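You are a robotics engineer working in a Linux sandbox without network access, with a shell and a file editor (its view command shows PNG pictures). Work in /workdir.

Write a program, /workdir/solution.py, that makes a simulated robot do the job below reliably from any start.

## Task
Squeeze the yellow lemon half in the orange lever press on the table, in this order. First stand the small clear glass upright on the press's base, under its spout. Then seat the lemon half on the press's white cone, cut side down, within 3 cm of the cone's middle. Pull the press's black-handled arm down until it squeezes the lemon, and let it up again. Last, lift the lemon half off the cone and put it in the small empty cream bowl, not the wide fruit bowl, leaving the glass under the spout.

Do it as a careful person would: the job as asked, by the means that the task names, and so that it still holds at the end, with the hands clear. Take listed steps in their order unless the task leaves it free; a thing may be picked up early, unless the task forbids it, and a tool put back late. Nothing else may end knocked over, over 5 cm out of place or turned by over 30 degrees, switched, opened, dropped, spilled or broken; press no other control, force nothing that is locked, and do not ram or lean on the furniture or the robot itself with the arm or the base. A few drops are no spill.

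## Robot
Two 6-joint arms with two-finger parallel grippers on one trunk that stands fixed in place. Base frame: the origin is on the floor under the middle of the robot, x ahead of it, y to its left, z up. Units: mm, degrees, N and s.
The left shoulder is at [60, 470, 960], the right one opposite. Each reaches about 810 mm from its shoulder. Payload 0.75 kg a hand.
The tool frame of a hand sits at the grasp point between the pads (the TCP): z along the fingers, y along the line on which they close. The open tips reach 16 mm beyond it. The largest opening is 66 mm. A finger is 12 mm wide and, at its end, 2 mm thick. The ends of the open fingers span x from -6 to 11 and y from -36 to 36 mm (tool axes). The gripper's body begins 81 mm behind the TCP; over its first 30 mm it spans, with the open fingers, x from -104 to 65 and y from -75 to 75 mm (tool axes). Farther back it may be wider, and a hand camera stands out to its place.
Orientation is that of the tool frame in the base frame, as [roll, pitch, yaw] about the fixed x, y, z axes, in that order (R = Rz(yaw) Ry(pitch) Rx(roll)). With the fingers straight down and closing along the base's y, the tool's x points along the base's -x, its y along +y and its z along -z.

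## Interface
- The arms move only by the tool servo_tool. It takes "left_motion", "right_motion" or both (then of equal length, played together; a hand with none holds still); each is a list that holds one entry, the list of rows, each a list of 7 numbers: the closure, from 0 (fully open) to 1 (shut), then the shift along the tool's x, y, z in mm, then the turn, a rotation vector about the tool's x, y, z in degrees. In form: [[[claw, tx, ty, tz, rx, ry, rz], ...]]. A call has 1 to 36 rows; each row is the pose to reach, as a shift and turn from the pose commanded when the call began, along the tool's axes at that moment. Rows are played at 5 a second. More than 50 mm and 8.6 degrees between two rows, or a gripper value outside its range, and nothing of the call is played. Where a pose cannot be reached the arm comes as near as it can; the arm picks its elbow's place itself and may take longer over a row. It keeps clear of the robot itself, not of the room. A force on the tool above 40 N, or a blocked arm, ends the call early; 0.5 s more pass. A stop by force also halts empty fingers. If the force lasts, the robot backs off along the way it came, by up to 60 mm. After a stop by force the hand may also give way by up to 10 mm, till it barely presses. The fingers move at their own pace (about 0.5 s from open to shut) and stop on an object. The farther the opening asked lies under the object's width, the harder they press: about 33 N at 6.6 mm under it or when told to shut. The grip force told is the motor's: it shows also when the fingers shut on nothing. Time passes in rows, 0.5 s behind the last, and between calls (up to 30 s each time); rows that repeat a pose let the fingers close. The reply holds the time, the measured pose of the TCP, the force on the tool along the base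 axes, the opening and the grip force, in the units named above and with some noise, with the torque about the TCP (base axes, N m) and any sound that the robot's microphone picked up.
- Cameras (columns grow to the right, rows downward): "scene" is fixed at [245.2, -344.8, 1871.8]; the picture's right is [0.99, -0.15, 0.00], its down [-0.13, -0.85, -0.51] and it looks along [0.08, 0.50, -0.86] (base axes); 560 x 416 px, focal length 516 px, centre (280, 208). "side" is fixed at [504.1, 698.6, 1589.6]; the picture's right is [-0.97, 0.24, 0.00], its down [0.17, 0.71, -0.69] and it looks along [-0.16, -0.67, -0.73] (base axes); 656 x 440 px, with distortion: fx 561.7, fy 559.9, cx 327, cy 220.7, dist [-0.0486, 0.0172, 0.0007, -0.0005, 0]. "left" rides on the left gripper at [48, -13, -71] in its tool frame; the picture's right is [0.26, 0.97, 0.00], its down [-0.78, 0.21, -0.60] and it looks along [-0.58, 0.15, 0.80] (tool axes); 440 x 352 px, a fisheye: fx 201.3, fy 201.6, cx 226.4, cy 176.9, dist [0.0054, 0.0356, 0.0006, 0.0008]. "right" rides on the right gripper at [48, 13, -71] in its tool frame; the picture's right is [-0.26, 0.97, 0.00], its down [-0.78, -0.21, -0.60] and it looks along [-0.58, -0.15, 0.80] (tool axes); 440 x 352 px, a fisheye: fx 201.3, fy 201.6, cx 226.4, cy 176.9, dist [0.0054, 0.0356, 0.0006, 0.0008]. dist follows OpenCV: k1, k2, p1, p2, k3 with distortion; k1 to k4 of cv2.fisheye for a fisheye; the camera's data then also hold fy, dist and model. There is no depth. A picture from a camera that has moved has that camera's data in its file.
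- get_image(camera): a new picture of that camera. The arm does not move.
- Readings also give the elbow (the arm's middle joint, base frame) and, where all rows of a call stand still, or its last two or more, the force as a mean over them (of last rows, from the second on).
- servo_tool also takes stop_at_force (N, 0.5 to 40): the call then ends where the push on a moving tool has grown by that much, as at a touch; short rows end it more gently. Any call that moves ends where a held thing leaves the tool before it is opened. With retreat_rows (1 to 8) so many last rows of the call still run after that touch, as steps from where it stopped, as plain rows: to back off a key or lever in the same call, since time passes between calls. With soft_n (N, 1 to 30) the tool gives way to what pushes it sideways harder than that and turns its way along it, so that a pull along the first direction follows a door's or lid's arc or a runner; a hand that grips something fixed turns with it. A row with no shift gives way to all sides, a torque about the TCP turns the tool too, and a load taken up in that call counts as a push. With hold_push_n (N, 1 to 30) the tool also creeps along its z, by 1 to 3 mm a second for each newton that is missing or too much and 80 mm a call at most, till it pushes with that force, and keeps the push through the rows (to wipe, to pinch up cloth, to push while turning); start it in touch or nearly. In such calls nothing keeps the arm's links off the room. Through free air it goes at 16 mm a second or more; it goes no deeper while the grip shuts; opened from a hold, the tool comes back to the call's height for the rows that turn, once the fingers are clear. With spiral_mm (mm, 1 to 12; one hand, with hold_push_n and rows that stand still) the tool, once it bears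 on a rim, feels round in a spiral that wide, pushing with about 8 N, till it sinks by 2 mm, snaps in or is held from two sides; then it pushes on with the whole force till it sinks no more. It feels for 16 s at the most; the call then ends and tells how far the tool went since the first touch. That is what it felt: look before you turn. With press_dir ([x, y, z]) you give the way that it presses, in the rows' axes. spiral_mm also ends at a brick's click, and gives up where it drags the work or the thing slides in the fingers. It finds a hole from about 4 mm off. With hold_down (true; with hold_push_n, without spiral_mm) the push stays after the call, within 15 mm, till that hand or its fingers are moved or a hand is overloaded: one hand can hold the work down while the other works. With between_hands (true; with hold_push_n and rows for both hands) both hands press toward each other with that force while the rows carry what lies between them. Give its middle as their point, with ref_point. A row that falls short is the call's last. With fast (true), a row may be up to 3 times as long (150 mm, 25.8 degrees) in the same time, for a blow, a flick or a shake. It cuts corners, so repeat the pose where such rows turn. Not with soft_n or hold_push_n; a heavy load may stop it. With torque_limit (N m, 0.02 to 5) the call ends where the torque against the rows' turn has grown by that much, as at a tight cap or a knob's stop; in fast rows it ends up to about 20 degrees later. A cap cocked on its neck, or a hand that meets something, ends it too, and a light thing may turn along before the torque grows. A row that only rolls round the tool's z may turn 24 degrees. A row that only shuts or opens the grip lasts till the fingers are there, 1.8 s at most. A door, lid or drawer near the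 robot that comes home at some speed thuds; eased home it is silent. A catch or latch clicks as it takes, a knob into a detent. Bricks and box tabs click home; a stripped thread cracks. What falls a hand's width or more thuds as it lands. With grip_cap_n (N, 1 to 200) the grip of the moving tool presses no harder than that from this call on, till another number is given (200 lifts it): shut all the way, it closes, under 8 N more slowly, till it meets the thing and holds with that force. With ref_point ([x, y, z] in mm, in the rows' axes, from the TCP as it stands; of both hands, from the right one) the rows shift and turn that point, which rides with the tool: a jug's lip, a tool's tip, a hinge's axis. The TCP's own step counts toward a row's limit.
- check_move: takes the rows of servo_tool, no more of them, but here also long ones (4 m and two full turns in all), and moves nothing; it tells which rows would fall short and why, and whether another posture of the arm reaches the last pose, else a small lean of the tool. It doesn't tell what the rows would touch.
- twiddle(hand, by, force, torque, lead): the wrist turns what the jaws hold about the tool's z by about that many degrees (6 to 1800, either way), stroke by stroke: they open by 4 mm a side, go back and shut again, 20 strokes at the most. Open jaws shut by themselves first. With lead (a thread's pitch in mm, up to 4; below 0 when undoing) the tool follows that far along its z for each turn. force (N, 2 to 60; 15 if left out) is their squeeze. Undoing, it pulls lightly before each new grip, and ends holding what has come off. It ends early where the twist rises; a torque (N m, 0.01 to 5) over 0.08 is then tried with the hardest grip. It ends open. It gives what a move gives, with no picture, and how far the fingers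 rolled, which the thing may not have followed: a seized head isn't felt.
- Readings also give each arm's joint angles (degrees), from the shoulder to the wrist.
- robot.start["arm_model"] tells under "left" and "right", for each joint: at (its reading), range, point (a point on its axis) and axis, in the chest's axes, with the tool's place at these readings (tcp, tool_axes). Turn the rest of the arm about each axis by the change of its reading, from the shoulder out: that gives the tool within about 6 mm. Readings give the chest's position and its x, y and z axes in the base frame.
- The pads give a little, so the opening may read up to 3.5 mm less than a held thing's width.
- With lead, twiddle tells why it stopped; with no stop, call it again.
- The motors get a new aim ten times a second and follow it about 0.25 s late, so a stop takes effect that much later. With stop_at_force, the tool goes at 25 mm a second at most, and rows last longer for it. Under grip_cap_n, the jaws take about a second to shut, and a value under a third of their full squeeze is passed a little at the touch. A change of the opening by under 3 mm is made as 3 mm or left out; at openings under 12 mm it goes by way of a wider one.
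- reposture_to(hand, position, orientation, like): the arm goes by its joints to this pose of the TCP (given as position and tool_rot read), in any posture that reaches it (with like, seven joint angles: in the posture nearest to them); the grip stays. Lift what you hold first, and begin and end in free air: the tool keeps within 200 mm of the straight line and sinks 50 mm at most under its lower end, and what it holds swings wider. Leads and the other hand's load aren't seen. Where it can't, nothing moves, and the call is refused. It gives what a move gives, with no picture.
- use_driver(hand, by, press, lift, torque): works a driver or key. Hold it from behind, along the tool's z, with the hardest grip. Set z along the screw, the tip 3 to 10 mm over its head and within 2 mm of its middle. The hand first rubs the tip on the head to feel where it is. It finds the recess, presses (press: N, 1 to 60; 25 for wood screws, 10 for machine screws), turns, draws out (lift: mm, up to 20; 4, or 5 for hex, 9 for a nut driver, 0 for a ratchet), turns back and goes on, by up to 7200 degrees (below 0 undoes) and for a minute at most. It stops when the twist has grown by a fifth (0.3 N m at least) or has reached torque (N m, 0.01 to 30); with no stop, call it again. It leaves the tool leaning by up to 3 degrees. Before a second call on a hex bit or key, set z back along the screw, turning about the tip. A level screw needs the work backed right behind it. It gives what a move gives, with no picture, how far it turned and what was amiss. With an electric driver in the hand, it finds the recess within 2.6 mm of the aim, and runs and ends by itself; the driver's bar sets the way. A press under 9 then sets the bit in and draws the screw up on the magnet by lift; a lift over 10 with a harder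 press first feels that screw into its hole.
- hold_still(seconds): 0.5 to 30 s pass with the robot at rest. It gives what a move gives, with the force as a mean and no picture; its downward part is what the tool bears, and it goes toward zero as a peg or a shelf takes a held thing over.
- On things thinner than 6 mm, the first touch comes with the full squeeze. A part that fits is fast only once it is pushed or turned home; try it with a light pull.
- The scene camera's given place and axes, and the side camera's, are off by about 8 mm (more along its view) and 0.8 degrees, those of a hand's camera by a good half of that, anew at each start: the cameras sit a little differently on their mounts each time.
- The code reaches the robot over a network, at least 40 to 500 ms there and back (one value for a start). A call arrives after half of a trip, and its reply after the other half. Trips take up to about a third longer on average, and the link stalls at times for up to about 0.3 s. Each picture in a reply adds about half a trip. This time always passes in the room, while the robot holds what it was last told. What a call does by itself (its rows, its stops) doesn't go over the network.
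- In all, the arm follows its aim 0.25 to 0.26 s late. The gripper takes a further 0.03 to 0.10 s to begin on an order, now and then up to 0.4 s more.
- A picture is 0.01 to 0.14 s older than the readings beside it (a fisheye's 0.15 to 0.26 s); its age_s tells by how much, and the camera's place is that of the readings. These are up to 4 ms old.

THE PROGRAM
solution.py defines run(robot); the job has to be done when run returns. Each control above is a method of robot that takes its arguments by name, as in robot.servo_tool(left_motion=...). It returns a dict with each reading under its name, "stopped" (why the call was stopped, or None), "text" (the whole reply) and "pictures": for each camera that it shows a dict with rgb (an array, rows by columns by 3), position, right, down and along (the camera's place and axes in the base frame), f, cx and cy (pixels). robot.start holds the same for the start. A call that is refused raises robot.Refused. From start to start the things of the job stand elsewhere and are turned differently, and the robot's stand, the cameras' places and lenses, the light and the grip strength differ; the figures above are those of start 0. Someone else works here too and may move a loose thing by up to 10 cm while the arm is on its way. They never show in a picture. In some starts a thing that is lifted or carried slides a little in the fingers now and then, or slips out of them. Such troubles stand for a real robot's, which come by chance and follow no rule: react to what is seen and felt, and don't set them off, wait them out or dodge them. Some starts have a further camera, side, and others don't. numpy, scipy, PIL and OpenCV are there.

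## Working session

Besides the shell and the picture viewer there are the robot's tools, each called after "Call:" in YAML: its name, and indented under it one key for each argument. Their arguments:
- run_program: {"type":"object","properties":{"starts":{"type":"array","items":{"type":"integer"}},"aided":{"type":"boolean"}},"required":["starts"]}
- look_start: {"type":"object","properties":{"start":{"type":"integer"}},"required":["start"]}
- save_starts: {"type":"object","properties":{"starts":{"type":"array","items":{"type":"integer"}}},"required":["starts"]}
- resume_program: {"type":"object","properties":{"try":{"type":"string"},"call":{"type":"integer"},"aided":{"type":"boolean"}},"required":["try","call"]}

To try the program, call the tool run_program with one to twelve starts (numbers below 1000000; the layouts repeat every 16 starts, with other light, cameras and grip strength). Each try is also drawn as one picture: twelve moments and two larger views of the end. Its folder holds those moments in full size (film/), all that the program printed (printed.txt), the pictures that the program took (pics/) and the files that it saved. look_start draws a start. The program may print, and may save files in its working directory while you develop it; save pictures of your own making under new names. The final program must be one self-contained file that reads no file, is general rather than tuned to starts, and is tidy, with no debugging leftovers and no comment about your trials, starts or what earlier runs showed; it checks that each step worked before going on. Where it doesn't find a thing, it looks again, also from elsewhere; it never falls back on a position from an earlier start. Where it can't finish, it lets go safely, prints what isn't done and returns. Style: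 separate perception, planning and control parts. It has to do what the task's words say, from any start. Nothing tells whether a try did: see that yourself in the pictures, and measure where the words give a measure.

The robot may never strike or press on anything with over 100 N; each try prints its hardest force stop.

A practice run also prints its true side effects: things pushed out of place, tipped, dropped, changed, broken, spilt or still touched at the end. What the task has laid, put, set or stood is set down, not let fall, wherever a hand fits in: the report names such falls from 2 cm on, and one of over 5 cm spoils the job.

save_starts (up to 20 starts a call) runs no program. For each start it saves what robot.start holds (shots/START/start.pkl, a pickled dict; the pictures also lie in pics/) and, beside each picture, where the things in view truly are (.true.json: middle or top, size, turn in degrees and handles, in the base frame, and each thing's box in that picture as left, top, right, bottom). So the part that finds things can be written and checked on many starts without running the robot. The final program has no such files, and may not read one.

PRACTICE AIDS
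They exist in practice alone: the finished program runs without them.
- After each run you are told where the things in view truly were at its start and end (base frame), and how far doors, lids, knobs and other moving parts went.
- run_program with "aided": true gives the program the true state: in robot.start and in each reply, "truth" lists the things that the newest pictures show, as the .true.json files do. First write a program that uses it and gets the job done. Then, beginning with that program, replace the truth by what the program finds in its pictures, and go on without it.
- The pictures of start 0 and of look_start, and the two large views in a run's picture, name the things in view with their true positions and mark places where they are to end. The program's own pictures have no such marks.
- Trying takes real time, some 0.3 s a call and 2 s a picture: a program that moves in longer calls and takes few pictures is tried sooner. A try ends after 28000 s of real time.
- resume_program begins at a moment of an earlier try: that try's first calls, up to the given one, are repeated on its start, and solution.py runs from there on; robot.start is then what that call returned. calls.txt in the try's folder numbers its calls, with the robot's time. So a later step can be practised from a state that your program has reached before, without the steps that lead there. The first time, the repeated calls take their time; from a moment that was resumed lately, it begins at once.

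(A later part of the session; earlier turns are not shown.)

```bash
cd /workdir; cat > tools_sum.py <<'E'
import pickle, json, glob
import numpy as np, cv2
from PIL import Image
for s in range(16):
    st=pickle.load(open(f'shots/{s}/start.pkl','rb'))
    th={}
    for f in glob.glob(f'shots/{s}/pics/*.true.json'):
        for t in json.load(open(f))['things']: th[t['name']]=t
    print('start',s, 'cams',list(st['pictures']), 'L',st['left_position'],'R',st['right_position'],'chest',st['chest position'])
    p=st['pictures']['scene']; print('   scene',p['position'],p['along'],p['f'],p['rgb'].shape,p.get('model'))
    if 'side' in st['pictures']:
        p=st['pictures']['side']; print('   side',p['position'],p['along'],p['f'],p['rgb'].shape,p.get('model'))
    for n,t in th.items():
        print('    ',n,{k:v for k,v in t.items() if k not in('name','box','tilt','moves')})
E
python3 tools_sum.py
```

```text
start 0 cams ['scene', 'right', 'left', 'side'] L [300.4, 470.1, 1158.2] R [300.4, -470.2, 1158.6] chest [0.1, 0.1, 960.0]
   scene [ 245.2 -344.8 1871.8] [ 0.0789  0.5042 -0.86  ] 515.7 (416, 560, 3) None
   side [ 504.1  698.6 1589.6] [-0.1628 -0.6654 -0.7286] 561.7 (440, 656, 3) radial
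     juice glass {'centre': [418.0, -98.0, 790.0], 'size': [68.0, 66.0, 90.0], 'yaw': -31.0, 'foot_top_z': [745.0, 835.0]}
     juice spout stand {'top': [373.0, 100.0, 760.0], 'size': [80.0, 80.0], 'yaw': -90.0}
     lemon half {'centre': [287.0, -57.0, 763.0], 'size': [62.0, 62.0, 36.0], 'yaw': -178.0, 'foot_top_z': [745.0, 781.0]}
     citrus press {'centre': [451.0, 100.0, 858.0], 'size': [144.0, 262.0, 226.0], 'yaw': -90.0, 'foot_top_z': [745.0, 971.0]}
     citrus press arm {'centre': [528.0, 100.0, 1098.0], 'handles': [[507.0, 100.0, 1178.0]], 'axis': [0.0, -1.0, 0.0], 'pivot': [572.0, 100.0, 976.0], 'now': -0.0, 'shut_open': [0.0, 78.0]}
     dessert bowl {'centre': [402.0, 258.0, 771.0], 'size': [120.0, 117.0, 51.0], 'yaw': 82.0, 'foot_top_z': [745.0, 796.0]}
     carrot baby food jar lid {'centre': [330.0, 510.0, 808.0], 'size': [49.0, 49.0, 12.0], 'yaw': -90.0, 'foot_top_z': [802.0, 814.0]}
     carrot baby food jar {'centre': [330.0, 510.0, 778.0], 'size': [58.0, 58.0, 66.0], 'yaw': -90.0, 'foot_top_z': [745.0, 811.0]}
     toddler spoon {'centre': [330.0, 400.0, 748.0], 'size': [25.0, 125.0, 7.0], 'yaw': 102.0, 'foot_top_z': [745.0, 752.0]}
     letter block {'centre': [330.0, -290.0, 765.0], 'size': [40.0, 40.0, 40.0], 'yaw': 90.0, 'foot_top_z': [745.0, 785.0]}
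start 1 cams ['scene', 'right', 'left', 'side'] L [300.3, 470.5, 1158.0] R [300.3, -469.7, 1158.6] chest [0.0, -0.1, 960.0]
   scene [  60.   -82.7 1887.8] [ 0.3339 -0.0059 -0.9426] 456.1 (416, 560, 3) None
   side [ 765.2  478.3 1690.4] [-0.4806 -0.4746 -0.7375] 472.7 (440, 656, 3) radial
     juice glass {'centre': [481.0, 16.0, 790.0], 'size': [68.0, 66.0, 90.0], 'yaw': -41.0, 'foot_top_z': [745.0, 835.0]}
     juice spout stand {'top': [423.0, 150.0, 760.0], 'size': [80.0, 80.0], 'yaw': -90.0}
     lemon half {'centre': [307.0, -32.0, 763.0], 'size': [62.0, 62.0, 36.0], 'yaw': -4.0, 'foot_top_z': [745.0, 781.0]}
     citrus press {'centre': [501.0, 150.0, 858.0], 'size': [144.0, 262.0, 226.0], 'yaw': -90.0, 'foot_top_z': [745.0, 971.0]}
     citrus press arm {'centre': [578.0, 150.0, 1098.0], 'handles': [[557.0, 150.0, 1178.0]], 'axis': [0.0, -1.0, 0.0], 'pivot': [622.0, 150.0, 976.0], 'now': -0.0, 'shut_open': [0.0, 78.0]}
     dessert bowl {'centre': [385.0, 321.0, 771.0], 'size': [120.0, 117.0, 51.0], 'yaw': -103.0, 'foot_top_z': [745.0, 796.0]}
     carrot baby food jar lid {'centre': [380.0, 560.0, 808.0], 'size': [49.0, 49.0, 12.0], 'yaw': -90.0, 'foot_top_z': [802.0, 814.0]}
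     carrot baby food jar {'centre': [380.0, 560.0, 778.0], 'size': [58.0, 58.0, 66.0], 'yaw': -90.0, 'foot_top_z': [745.0, 811.0]}
     toddler spoon {'centre': [380.0, 450.0, 748.0], 'size': [25.0, 125.0, 7.0], 'yaw': 102.0, 'foot_top_z': [745.0, 752.0]}
start 2 cams ['scene', 'right', 'left', 'side'] L [300.3, 470.0, 1157.8] R [300.7, -470.0, 1158.3] chest [0.1, -0.1, 960.0]
   scene [ 159.     7.9 1917.9] [ 0.1995  0.1269 -0.9717] 420.8 (416, 560, 3) None
   side [ 502.6 -798.4 1484.4] [-0.1251  0.8688 -0.4791] 561.7 (440, 656, 3) radial
     juice glass {'centre': [482.0, -9.0, 790.0], 'size': [68.0, 66.0, 90.0], 'yaw': -99.0, 'foot_top_z': [745.0, 835.0]}
     juice spout stand {'top': [486.0, 142.0, 760.0], 'size': [80.0, 80.0], 'yaw': -86.0}
     lemon half {'centre': [293.0, 13.0, 763.0], 'size': [62.0, 62.0, 36.0], 'yaw': 100.0, 'foot_top_z': [745.0, 781.0]}
     citrus press {'centre': [564.0, 148.0, 858.0], 'size': [144.0, 262.0, 226.0], 'yaw': -86.0, 'foot_top_z': [745.0, 971.0]}
     citrus press arm {'centre': [641.0, 153.0, 1098.0], 'handles': [[620.0, 152.0, 1178.0]], 'axis': [0.08, -1.0, 0.0], 'pivot': [685.0, 157.0, 976.0], 'now': -0.0, 'shut_open': [0.0, 78.0]}
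     dessert bowl {'centre': [411.0, 324.0, 771.0], 'size': [120.0, 117.0, 51.0], 'yaw': 29.0, 'foot_top_z': [745.0, 796.0]}
     carrot baby food jar lid {'centre': [380.0, 560.0, 808.0], 'size': [49.0, 49.0, 12.0], 'yaw': -90.0, 'foot_top_z': [802.0, 814.0]}
     carrot baby food jar {'centre': [380.0, 560.0, 778.0], 'size': [58.0, 58.0, 66.0], 'yaw': -90.0, 'foot_top_z': [745.0, 811.0]}
     toddler spoon {'centre': [380.0, 450.0, 748.0], 'size': [25.0, 125.0, 7.0], 'yaw': 102.0, 'foot_top_z': [745.0, 752.0]}
start 3 cams ['scene', 'right', 'left', 'side'] L [300.6, 470.3, 1157.7] R [300.6, -469.6, 1158.8] chest [-0.0, -0.1, 960.2]
   scene [ 362.5 -185.3 1920.5] [-0.0105  0.3415 -0.9398] 571.5 (416, 560, 3) None
   side [ 735.3 -710.2 1479.4] [-0.4748  0.7412 -0.4746] 555.9 (440, 656, 3) radial
     juice glass {'centre': [430.0, 1.0, 790.0], 'size': [68.0, 66.0, 90.0], 'yaw': 94.0, 'foot_top_z': [745.0, 835.0]}
     juice spout stand {'top': [440.0, 128.0, 760.0], 'size': [80.0, 80.0], 'yaw': -92.0}
     lemon half {'centre': [291.0, 23.0, 763.0], 'size': [62.0, 62.0, 36.0], 'yaw': 55.0, 'foot_top_z': [745.0, 781.0]}
     citrus press {'centre': [518.0, 126.0, 858.0], 'size': [144.0, 262.0, 226.0], 'yaw': -92.0, 'foot_top_z': [745.0, 971.0]}
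     citrus press arm {'centre': [595.0, 123.0, 1098.0], 'handles': [[574.0, 124.0, 1178.0]], 'axis': [-0.03, -1.0, 0.0], 'pivot': [639.0, 122.0, 976.0], 'now': -0.0, 'shut_open': [0.0, 78.0]}
     dessert bowl {'centre': [376.0, 316.0, 771.0], 'size': [120.0, 117.0, 51.0], 'yaw': -19.0, 'foot_top_z': [745.0, 796.0]}
     carrot baby food jar lid {'centre': [380.0, 560.0, 808.0], 'size': [49.0, 49.0, 12.0], 'yaw': -90.0, 'foot_top_z': [802.0, 814.0]}
     carrot baby food jar {'centre': [380.0, 560.0, 778.0], 'size': [58.0, 58.0, 66.0], 'yaw': -90.0, 'foot_top_z': [745.0, 811.0]}
     toddler spoon {'centre': [380.0, 450.0, 748.0], 'size': [25.0, 125.0, 7.0], 'yaw': 102.0, 'foot_top_z': [745.0, 752.0]}
start 4 cams ['scene', 'right', 'left', 'side'] L [300.0, 469.6, 1158.1] R [300.2, -470.1, 1158.4] chest [-0.0, -0.0, 959.8]
   scene [  26.5   27.5 2249.2] [ 0.2388  0.069  -0.9686] 571.5 (416, 560, 3) None
   side [ 421.3 -602.1 1718.7] [-0.0944  0.6607 -0.7447] 561.7 (440, 656, 3) radial
     juice glass {'centre': [420.0, -39.0, 790.0], 'size': [68.0, 66.0, 90.0], 'yaw': 37.0, 'foot_top_z': [745.0, 835.0]}
     juice spout stand {'top': [411.0, 109.0, 760.0], 'size': [80.0, 80.0], 'yaw': -93.0}
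     lemon half {'centre': [316.0, -77.0, 763.0], 'size': [62.0, 62.0, 36.0], 'yaw': 99.0, 'foot_top_z': [745.0, 781.0]}
     citrus press {'centre': [489.0, 106.0, 858.0], 'size': [144.0, 262.0, 226.0], 'yaw': -93.0, 'foot_top_z': [745.0, 971.0]}
     citrus press arm {'centre': [566.0, 102.0, 1098.0], 'handles': [[545.0, 103.0, 1178.0]], 'axis': [-0.05, -1.0, 0.0], 'pivot': [610.0, 100.0, 976.0], 'now': -0.0, 'shut_open': [0.0, 78.0]}
     dessert bowl {'centre': [333.0, 269.0, 771.0], 'size': [120.0, 117.0, 51.0], 'yaw': -102.0, 'foot_top_z': [745.0, 796.0]}
     carrot baby food jar lid {'centre': [330.0, 510.0, 808.0], 'size': [49.0, 49.0, 12.0], 'yaw': -90.0, 'foot_top_z': [802.0, 814.0]}
     carrot baby food jar {'centre': [330.0, 510.0, 778.0], 'size': [58.0, 58.0, 66.0], 'yaw': -90.0, 'foot_top_z': [745.0, 811.0]}
     toddler spoon {'centre': [330.0, 400.0, 748.0], 'size': [25.0, 125.0, 7.0], 'yaw': 102.0, 'foot_top_z': [745.0, 752.0]}
     letter block {'centre': [330.0, -290.0, 765.0], 'size': [40.0, 40.0, 40.0], 'yaw': 90.0, 'foot_top_z': [745.0, 785.0]}
start 5 cams ['scene', 'right', 'left', 'side'] L [300.3, 470.2, 1158.5] R [300.5, -469.6, 1158.4] chest [-0.1, -0.1, 959.9]
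   scene [  85.8   45.  1902.8] [ 0.2989 -0.0463 -0.9532] 378.7 (416, 560, 3) None
   side [ 105.8 -534.6 1736.7] [ 0.2408  0.523  -0.8176] 422.3 (440, 656, 3) radial
     juice glass {'centre': [463.0, -63.0, 790.0], 'size': [68.0, 66.0, 90.0], 'yaw': -57.0, 'foot_top_z': [745.0, 835.0]}
     juice spout stand {'top': [423.0, 100.0, 760.0], 'size': [80.0, 80.0], 'yaw': -90.0}
     lemon half {'centre': [284.0, -184.0, 763.0], 'size': [62.0, 62.0, 36.0], 'yaw': -98.0, 'foot_top_z': [745.0, 781.0]}
     citrus press {'centre': [501.0, 100.0, 858.0], 'size': [144.0, 262.0, 226.0], 'yaw': -90.0, 'foot_top_z': [745.0, 971.0]}
     citrus press arm {'centre': [578.0, 100.0, 1098.0], 'handles': [[557.0, 100.0, 1178.0]], 'axis': [0.0, -1.0, 0.0], 'pivot': [622.0, 100.0, 976.0], 'now': -0.0, 'shut_open': [0.0, 78.0]}
     dessert bowl {'centre': [450.0, 264.0, 771.0], 'size': [120.0, 117.0, 51.0], 'yaw': -163.0, 'foot_top_z': [745.0, 796.0]}
     carrot baby food jar lid {'centre': [380.0, 510.0, 808.0], 'size': [49.0, 49.0, 12.0], 'yaw': -90.0, 'foot_top_z': [802.0, 814.0]}
     carrot baby food jar {'centre': [380.0, 510.0, 778.0], 'size': [58.0, 58.0, 66.0], 'yaw': -90.0, 'foot_top_z': [745.0, 811.0]}
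     toddler spoon {'centre': [380.0, 400.0, 748.0], 'size': [25.0, 125.0, 7.0], 'yaw': 102.0, 'foot_top_z': [745.0, 752.0]}
     letter block {'centre': [380.0, -290.0, 765.0], 'size': [40.0, 40.0, 40.0], 'yaw': 90.0, 'foot_top_z': [745.0, 785.0]}
start 6 cams ['scene', 'right', 'left', 'side'] L [300.2, 470.2, 1158.2] R [300.3, -469.7, 1158.8] chest [0.2, 0.1, 960.0]
   scene [ 239.9  -89.  1927.8] [ 0.0482  0.0893 -0.9948] 516.6 (416, 560, 3) None
   side [ 733.6  477.  1693.6] [-0.4671 -0.498  -0.7307] 499.0 (440, 656, 3) radial
     juice glass {'centre': [480.0, -183.0, 790.0], 'size': [68.0, 66.0, 90.0], 'yaw': 31.0, 'foot_top_z': [745.0, 835.0]}
     juice spout stand {'top': [396.0, 58.0, 760.0], 'size': [80.0, 80.0], 'yaw': -91.0}
     lemon half {'centre': [295.0, -183.0, 763.0], 'size': [62.0, 62.0, 36.0], 'yaw': 95.0, 'foot_top_z': [745.0, 781.0]}
     citrus press {'centre': [474.0, 56.0, 858.0], 'size': [144.0, 262.0, 226.0], 'yaw': -91.0, 'foot_top_z': [745.0, 971.0]}
     citrus press arm {'centre': [551.0, 55.0, 1098.0], 'handles': [[530.0, 55.0, 1178.0]], 'axis': [-0.02, -1.0, 0.0], 'pivot': [595.0, 54.0, 976.0], 'now': -0.0, 'shut_open': [0.0, 78.0]}
     dessert bowl {'centre': [388.0, 234.0, 771.0], 'size': [120.0, 117.0, 51.0], 'yaw': 89.0, 'foot_top_z': [745.0, 796.0]}
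     carrot baby food jar lid {'centre': [380.0, 460.0, 808.0], 'size': [49.0, 49.0, 12.0], 'yaw': -90.0, 'foot_top_z': [802.0, 814.0]}
     carrot baby food jar {'centre': [380.0, 460.0, 778.0], 'size': [58.0, 58.0, 66.0], 'yaw': -90.0, 'foot_top_z': [745.0, 811.0]}
     letter block {'centre': [380.0, -340.0, 765.0], 'size': [40.0, 40.0, 40.0], 'yaw': 90.0, 'foot_top_z': [745.0, 785.0]}
     toddler spoon {'centre': [380.0, 350.0, 748.0], 'size': [25.0, 125.0, 7.0], 'yaw': 102.0, 'foot_top_z': [745.0, 752.0]}
start 7 cams ['scene', 'right', 'left', 'side'] L [300.6, 470.1, 1157.7] R [300.3, -470.3, 1158.5] chest [-0.0, -0.0, 960.0]
   scene [ 402.7 -268.6 1892.7] [-0.097   0.4285 -0.8983] 571.5 (416, 560, 3) None
   side [-170.9  331.7 1722. ] [ 0.5365 -0.2822 -0.7953] 468.1 (440, 656, 3) radial
     juice glass {'centre': [408.0, 29.0, 790.0], 'size': [68.0, 66.0, 90.0], 'yaw': -110.0, 'foot_top_z': [745.0, 835.0]}
     juice spout stand {'top': [373.0, 200.0, 760.0], 'size': [80.0, 80.0], 'yaw': -90.0}
     lemon half {'centre': [295.0, 44.0, 763.0], 'size': [62.0, 62.0, 36.0], 'yaw': 69.0, 'foot_top_z': [745.0, 781.0]}
     citrus press {'centre': [451.0, 200.0, 858.0], 'size': [144.0, 262.0, 226.0], 'yaw': -90.0, 'foot_top_z': [745.0, 971.0]}
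     citrus press arm {'centre': [528.0, 200.0, 1098.0], 'handles': [[507.0, 200.0, 1178.0]], 'axis': [0.0, -1.0, 0.0], 'pivot': [572.0, 200.0, 976.0], 'now': -0.0, 'shut_open': [0.0, 78.0]}
     dessert bowl {'centre': [339.0, 364.0, 771.0], 'size': [120.0, 117.0, 51.0], 'yaw': 76.0, 'foot_top_z': [745.0, 796.0]}
     carrot baby food jar lid {'centre': [330.0, 610.0, 808.0], 'size': [49.0, 49.0, 12.0], 'yaw': -90.0, 'foot_top_z': [802.0, 814.0]}
     reamer cone {'centre': [490.0, 200.0, 914.0], 'axis': [0.0, 0.0, -1.0], 'now': -0.0, 'shut_open': [0.0, 4.0]}
     toddler spoon {'centre': [330.0, 500.0, 748.0], 'size': [25.0, 125.0, 7.0], 'yaw': 102.0, 'foot_top_z': [745.0, 752.0]}
     carrot baby food jar {'centre': [330.0, 610.0, 778.0], 'size': [58.0, 58.0, 66.0], 'yaw': -90.0, 'foot_top_z': [745.0, 811.0]}
start 8 cams ['scene', 'right', 'left', 'side'] L [300.5, 469.6, 1157.7] R [300.2, -470.5, 1158.5] chest [-0.1, -0.0, 960.0]
   scene [ 210.3  -31.9 1926.9] [ 0.127   0.1325 -0.983 ] 498.5 (416, 560, 3) None
   side [ 589.7 -603.2 1682.4] [-0.2617  0.6087 -0.749 ] 543.6 (440, 656, 3) radial
     juice glass {'centre': [441.0, -23.0, 790.0], 'size': [68.0, 66.0, 90.0], 'yaw': -22.0, 'foot_top_z': [745.0, 835.0]}
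     juice spout stand {'top': [423.0, 150.0, 760.0], 'size': [80.0, 80.0], 'yaw': -90.0}
     lemon half {'centre': [339.0, -33.0, 763.0], 'size': [62.0, 62.0, 36.0], 'yaw': -77.0, 'foot_top_z': [745.0, 781.0]}
     citrus press {'centre': [501.0, 150.0, 858.0], 'size': [144.0, 262.0, 226.0], 'yaw': -90.0, 'foot_top_z': [745.0, 971.0]}
     citrus press arm {'centre': [578.0, 150.0, 1098.0], 'handles': [[557.0, 150.0, 1178.0]], 'axis': [0.0, -1.0, 0.0], 'pivot': [622.0, 150.0, 976.0], 'now': -0.0, 'shut_open': [0.0, 78.0]}
     dessert bowl {'centre': [440.0, 315.0, 771.0], 'size': [120.0, 117.0, 51.0], 'yaw': -70.0, 'foot_top_z': [745.0, 796.0]}
     carrot baby food jar lid {'centre': [380.0, 560.0, 808.0], 'size': [49.0, 49.0, 12.0], 'yaw': -90.0, 'foot_top_z': [802.0, 814.0]}
     carrot baby food jar {'centre': [380.0, 560.0, 778.0], 'size': [58.0, 58.0, 66.0], 'yaw': -90.0, 'foot_top_z': [745.0, 811.0]}
     toddler spoon {'centre': [380.0, 450.0, 748.0], 'size': [25.0, 125.0, 7.0], 'yaw': 102.0, 'foot_top_z': [745.0, 752.0]}
start 9 cams ['scene', 'right', 'left', 'side'] L [300.4, 470.0, 1158.5] R [300.5, -469.7, 1158.4] chest [0.1, -0.1, 960.0]
   scene [ 333.1 -253.8 1902.2] [ 0.0242  0.3518 -0.9358] 571.5 (416, 560, 3) None
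   side [-382.9  496.9 1933.6] [ 0.531  -0.4121 -0.7404] 561.7 (440, 656, 3) radial
     juice glass {'centre': [473.0, -101.0, 790.0], 'size': [68.0, 66.0, 90.0], 'yaw': 103.0, 'foot_top_z': [745.0, 835.0]}
     juice spout stand {'top': [423.0, 100.0, 760.0], 'size': [80.0, 80.0], 'yaw': -90.0}
     lemon half {'centre': [313.0, 24.0, 763.0], 'size': [62.0, 62.0, 36.0], 'yaw': -117.0, 'foot_top_z': [745.0, 781.0]}
     citrus press {'centre': [501.0, 100.0, 858.0], 'size': [144.0, 262.0, 226.0], 'yaw': -90.0, 'foot_top_z': [745.0, 971.0]}
     citrus press arm {'centre': [578.0, 100.0, 1098.0], 'handles': [[557.0, 100.0, 1178.0]], 'axis': [0.0, -1.0, 0.0], 'pivot': [622.0, 100.0, 976.0], 'now': -0.0, 'shut_open': [0.0, 78.0]}
     dessert bowl {'centre': [333.0, 290.0, 771.0], 'size': [120.0, 117.0, 51.0], 'yaw': -86.0, 'foot_top_z': [745.0, 796.0]}
     carrot baby food jar lid {'centre': [380.0, 510.0, 808.0], 'size': [49.0, 49.0, 12.0], 'yaw': -90.0, 'foot_top_z': [802.0, 814.0]}
     carrot baby food jar {'centre': [380.0, 510.0, 778.0], 'size': [58.0, 58.0, 66.0], 'yaw': -90.0, 'foot_top_z': [745.0, 811.0]}
     toddler spoon {'centre': [380.0, 400.0, 748.0], 'size': [25.0, 125.0, 7.0], 'yaw': 102.0, 'foot_top_z': [745.0, 752.0]}
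     letter block {'centre': [380.0, -290.0, 765.0], 'size': [40.0, 40.0, 40.0], 'yaw': 90.0, 'foot_top_z': [745.0, 785.0]}
start 10 cams ['scene', 'right', 'left', 'side'] L [300.4, 469.8, 1157.9] R [300.5, -470.4, 1158.2] chest [0.1, -0.1, 960.1]
   scene [ 337.6  -63.1 1939.5] [ 0.074  0.162 -0.984] 547.4 (416, 560, 3) None
   side [ 691.  1040.8 1710.4] [-0.2333 -0.7735 -0.5893] 553.2 (440, 656, 3) radial
     juice glass {'centre': [475.0, -80.0, 790.0], 'size': [68.0, 66.0, 90.0], 'yaw': 96.0, 'foot_top_z': [745.0, 835.0]}
     juice spout stand {'top': [484.0, 133.0, 760.0], 'size': [80.0, 80.0], 'yaw': -84.0}
     lemon half {'centre': [326.0, 20.0, 763.0], 'size': [62.0, 62.0, 36.0], 'yaw': 163.0, 'foot_top_z': [745.0, 781.0]}
     citrus press {'centre': [561.0, 141.0, 858.0], 'size': [144.0, 262.0, 226.0], 'yaw': -84.0, 'foot_top_z': [745.0, 971.0]}
     citrus press arm {'centre': [637.0, 149.0, 1098.0], 'handles': [[617.0, 147.0, 1178.0]], 'axis': [0.1, -0.99, 0.0], 'pivot': [681.0, 153.0, 976.0], 'now': -0.0, 'shut_open': [0.0, 78.0]}
     dessert bowl {'centre': [475.0, 334.0, 771.0], 'size': [120.0, 117.0, 51.0], 'yaw': -94.0, 'foot_top_z': [745.0, 796.0]}
     carrot baby food jar lid {'centre': [380.0, 560.0, 808.0], 'size': [49.0, 49.0, 12.0], 'yaw': -90.0, 'foot_top_z': [802.0, 814.0]}
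     carrot baby food jar {'centre': [380.0, 560.0, 778.0], 'size': [58.0, 58.0, 66.0], 'yaw': -90.0, 'foot_top_z': [745.0, 811.0]}
     toddler spoon {'centre': [380.0, 450.0, 748.0], 'size': [25.0, 125.0, 7.0], 'yaw': 102.0, 'foot_top_z': [745.0, 752.0]}
start 11 cams ['scene', 'right', 'left', 'side'] L [300.6, 469.9, 1158.1] R [300.4, -470.2, 1158.2] chest [0.1, 0.0, 960.0]
   scene [  96.1  -35.7 1898.7] [ 0.2664  0.201  -0.9427] 558.4 (416, 560, 3) None
   side [ 602.4  717.4 1586.5] [-0.2645 -0.6551 -0.7077] 561.7 (440, 656, 3) radial
     juice glass {'centre': [487.0, -121.0, 790.0], 'size': [68.0, 66.0, 90.0], 'yaw': -175.0, 'foot_top_z': [745.0, 835.0]}
     juice spout stand {'top': [423.0, 100.0, 760.0], 'size': [80.0, 80.0], 'yaw': -90.0}
     lemon half {'centre': [417.0, -28.0, 763.0], 'size': [62.0, 62.0, 36.0], 'yaw': -17.0, 'foot_top_z': [745.0, 781.0]}
     citrus press {'centre': [501.0, 100.0, 858.0], 'size': [144.0, 262.0, 226.0], 'yaw': -90.0, 'foot_top_z': [745.0, 971.0]}
     citrus press arm {'centre': [578.0, 100.0, 1098.0], 'handles': [[557.0, 100.0, 1178.0]], 'axis': [0.0, -1.0, 0.0], 'pivot': [622.0, 100.0, 976.0], 'now': -0.0, 'shut_open': [0.0, 78.0]}
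     dessert bowl {'centre': [464.0, 261.0, 771.0], 'size': [120.0, 117.0, 51.0], 'yaw': 75.0, 'foot_top_z': [745.0, 796.0]}
     carrot baby food jar lid {'centre': [380.0, 510.0, 808.0], 'size': [49.0, 49.0, 12.0], 'yaw': -90.0, 'foot_top_z': [802.0, 814.0]}
     carrot baby food jar {'centre': [380.0, 510.0, 778.0], 'size': [58.0, 58.0, 66.0], 'yaw': -90.0, 'foot_top_z': [745.0, 811.0]}
     toddler spoon {'centre': [380.0, 400.0, 748.0], 'size': [25.0, 125.0, 7.0], 'yaw': 102.0, 'foot_top_z': [745.0, 752.0]}
     letter block {'centre': [380.0, -290.0, 765.0], 'size': [40.0, 40.0, 40.0], 'yaw': 90.0, 'foot_top_z': [745.0, 785.0]}
start 12 cams ['scene', 'right', 'left', 'side'] L [300.1, 470.0, 1157.9] R [300.6, -470.1, 1157.9] chest [0.0, -0.0, 959.9]
   scene [ 178.1  270.8 1880.6] [ 0.1997 -0.2961 -0.9341] 408.0 (416, 560, 3) None
   side [ 394.5 -858.4 1955.8] [-0.0222  0.7206 -0.693 ] 561.7 (440, 656, 3) radial
     juice glass {'centre': [467.0, -83.0, 790.0], 'size': [68.0, 66.0, 90.0], 'yaw': -83.0, 'foot_top_z': [745.0, 835.0]}
     juice spout stand {'top': [423.0, 100.0, 760.0], 'size': [80.0, 80.0], 'yaw': -90.0}
     lemon half {'centre': [371.0, -25.0, 763.0], 'size': [62.0, 62.0, 36.0], 'yaw': 111.0, 'foot_top_z': [745.0, 781.0]}
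     citrus press {'centre': [501.0, 100.0, 858.0], 'size': [144.0, 262.0, 226.0], 'yaw': -90.0, 'foot_top_z': [745.0, 971.0]}
     citrus press arm {'centre': [578.0, 100.0, 1098.0], 'handles': [[557.0, 100.0, 1178.0]], 'axis': [0.0, -1.0, 0.0], 'pivot': [622.0, 100.0, 976.0], 'now': -0.0, 'shut_open': [0.0, 78.0]}
     dessert bowl {'centre': [326.0, 273.0, 771.0], 'size': [120.0, 117.0, 51.0], 'yaw': 13.0, 'foot_top_z': [745.0, 796.0]}
     carrot baby food jar lid {'centre': [380.0, 510.0, 808.0], 'size': [49.0, 49.0, 12.0], 'yaw': -90.0, 'foot_top_z': [802.0, 814.0]}
     carrot baby food jar {'centre': [380.0, 510.0, 778.0], 'size': [58.0, 58.0, 66.0], 'yaw': -90.0, 'foot_top_z': [745.0, 811.0]}
     toddler spoon {'centre': [380.0, 400.0, 748.0], 'size': [25.0, 125.0, 7.0], 'yaw': 102.0, 'foot_top_z': [745.0, 752.0]}
     letter block {'centre': [380.0, -290.0, 765.0], 'size': [40.0, 40.0, 40.0], 'yaw': 90.0, 'foot_top_z': [745.0, 785.0]}
start 13 cams ['scene', 'right', 'left', 'side'] L [300.4, 470.3, 1158.3] R [300.3, -469.9, 1158.4] chest [0.1, 0.1, 960.0]
   scene [ 358.6 -328.  1877.5] [-0.0298  0.5201 -0.8536] 564.3 (416, 560, 3) None
   side [ 572.9  734.5 1530.6] [-0.2296 -0.689  -0.6875] 519.8 (440, 656, 3) radial
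     juice glass {'centre': [463.0, 0.0, 790.0], 'size': [68.0, 66.0, 90.0], 'yaw': -158.0, 'foot_top_z': [745.0, 835.0]}
     juice spout stand {'top': [423.0, 150.0, 760.0], 'size': [80.0, 80.0], 'yaw': -90.0}
     lemon half {'centre': [286.0, 29.0, 763.0], 'size': [62.0, 62.0, 36.0], 'yaw': 90.0, 'foot_top_z': [745.0, 781.0]}
     citrus press {'centre': [501.0, 150.0, 858.0], 'size': [144.0, 262.0, 226.0], 'yaw': -90.0, 'foot_top_z': [745.0, 971.0]}
     citrus press arm {'centre': [578.0, 150.0, 1098.0], 'handles': [[557.0, 150.0, 1178.0]], 'axis': [0.0, -1.0, 0.0], 'pivot': [622.0, 150.0, 976.0], 'now': -0.0, 'shut_open': [0.0, 78.0]}
     dessert bowl {'centre': [436.0, 313.0, 771.0], 'size': [120.0, 117.0, 51.0], 'yaw': 179.0, 'foot_top_z': [745.0, 796.0]}
     carrot baby food jar lid {'centre': [380.0, 560.0, 808.0], 'size': [49.0, 49.0, 12.0], 'yaw': -90.0, 'foot_top_z': [802.0, 814.0]}
     carrot baby food jar {'centre': [380.0, 560.0, 778.0], 'size': [58.0, 58.0, 66.0], 'yaw': -90.0, 'foot_top_z': [745.0, 811.0]}
     toddler spoon {'centre': [380.0, 450.0, 748.0], 'size': [25.0, 125.0, 7.0], 'yaw': 102.0, 'foot_top_z': [745.0, 752.0]}
start 14 cams ['scene', 'right', 'left', 'side'] L [300.4, 470.4, 1157.7] R [300.6, -470.6, 1158.1] chest [-0.0, 0.1, 959.8]
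   scene [ 368.2 -102.7 1953. ] [ 0.0222  0.3101 -0.9504] 571.5 (416, 560, 3) None
   side [ 568.8  810.  1494.7] [-0.1588 -0.7157 -0.6801] 478.8 (440, 656, 3) radial
     juice glass {'centre': [419.0, 82.0, 790.0], 'size': [68.0, 66.0, 90.0], 'yaw': 8.0, 'foot_top_z': [745.0, 835.0]}
     juice spout stand {'top': [485.0, 267.0, 760.0], 'size': [80.0, 80.0], 'yaw': -100.0}
     lemon half {'centre': [300.0, 131.0, 763.0], 'size': [62.0, 62.0, 36.0], 'yaw': 176.0, 'foot_top_z': [745.0, 781.0]}
     citrus press {'centre': [562.0, 253.0, 858.0], 'size': [144.0, 262.0, 226.0], 'yaw': -100.0, 'foot_top_z': [745.0, 971.0]}
     citrus press arm {'centre': [638.0, 240.0, 1098.0], 'handles': [[617.0, 244.0, 1178.0]], 'axis': [-0.17, -0.99, 0.0], 'pivot': [681.0, 232.0, 976.0], 'now': -0.0, 'shut_open': [0.0, 78.0]}
     dessert bowl {'centre': [395.0, 421.0, 771.0], 'size': [120.0, 117.0, 51.0], 'yaw': -3.0, 'foot_top_z': [745.0, 796.0]}
     carrot baby food jar lid {'centre': [380.0, 660.0, 808.0], 'size': [49.0, 49.0, 12.0], 'yaw': -90.0, 'foot_top_z': [802.0, 814.0]}
     toddler spoon {'centre': [380.0, 550.0, 748.0], 'size': [25.0, 125.0, 7.0], 'yaw': 102.0, 'foot_top_z': [745.0, 752.0]}
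     carrot baby food jar {'centre': [380.0, 660.0, 778.0], 'size': [58.0, 58.0, 66.0], 'yaw': -90.0, 'foot_top_z': [745.0, 811.0]}
     reamer cone {'centre': [601.0, 247.0, 914.0], 'axis': [0.0, 0.0, -1.0], 'now': -0.0, 'shut_open': [0.0, 4.0]}
start 15 cams ['scene', 'right', 'left', 'side'] L [300.4, 470.5, 1158.4] R [300.3, -470.2, 1158.2] chest [-0.0, 0.1, 960.0]
   scene [ 170.5   11.9 1921.5] [ 0.1872  0.1149 -0.9756] 488.8 (416, 560, 3) None
   side [ 607.2 -516.1 1736. ] [-0.243   0.5913 -0.769 ] 561.7 (440, 656, 3) radial
     juice glass {'centre': [487.0, -65.0, 790.0], 'size': [68.0, 66.0, 90.0], 'yaw': 1.0, 'foot_top_z': [745.0, 835.0]}
     juice spout stand {'top': [423.0, 150.0, 760.0], 'size': [80.0, 80.0], 'yaw': -90.0}
     lemon half {'centre': [291.0, 87.0, 763.0], 'size': [62.0, 62.0, 36.0], 'yaw': 125.0, 'foot_top_z': [745.0, 781.0]}
     citrus press {'centre': [501.0, 150.0, 858.0], 'size': [144.0, 262.0, 226.0], 'yaw': -90.0, 'foot_top_z': [745.0, 971.0]}
     citrus press arm {'centre': [578.0, 150.0, 1098.0], 'handles': [[557.0, 150.0, 1178.0]], 'axis': [0.0, -1.0, 0.0], 'pivot': [622.0, 150.0, 976.0], 'now': -0.0, 'shut_open': [0.0, 78.0]}
     dessert bowl {'centre': [360.0, 308.0, 771.0], 'size': [120.0, 117.0, 51.0], 'yaw': -79.0, 'foot_top_z': [745.0, 796.0]}
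     carrot baby food jar lid {'centre': [380.0, 560.0, 808.0], 'size': [49.0, 49.0, 12.0], 'yaw': -90.0, 'foot_top_z': [802.0, 814.0]}
     carrot baby food jar {'centre': [380.0, 560.0, 778.0], 'size': [58.0, 58.0, 66.0], 'yaw': -90.0, 'foot_top_z': [745.0, 811.0]}
     toddler spoon {'centre': [380.0, 450.0, 748.0], 'size': [25.0, 125.0, 7.0], 'yaw': 102.0, 'foot_top_z': [745.0, 752.0]}
```

```bash
cd /workdir; mkdir -p v; python3 -c "
from PIL import Image
for cam in ['scene','side']:
  for g in range(2):
    ims=[Image.open(f'shots/{s}/pics/000_{cam}.png') for s in range(g*8,g*8+8)]
    W=max(i.width for i in ims);H=max(i.height for i in ims)
    m=Image.new('RGB',(W*3,H*3))
    for k,i in enumerate(ims): m.paste(i,((k%3)*W,(k//3)*H))
    m.save(f'v/{cam}{g}.png')
"
```

```text
(no output)
```

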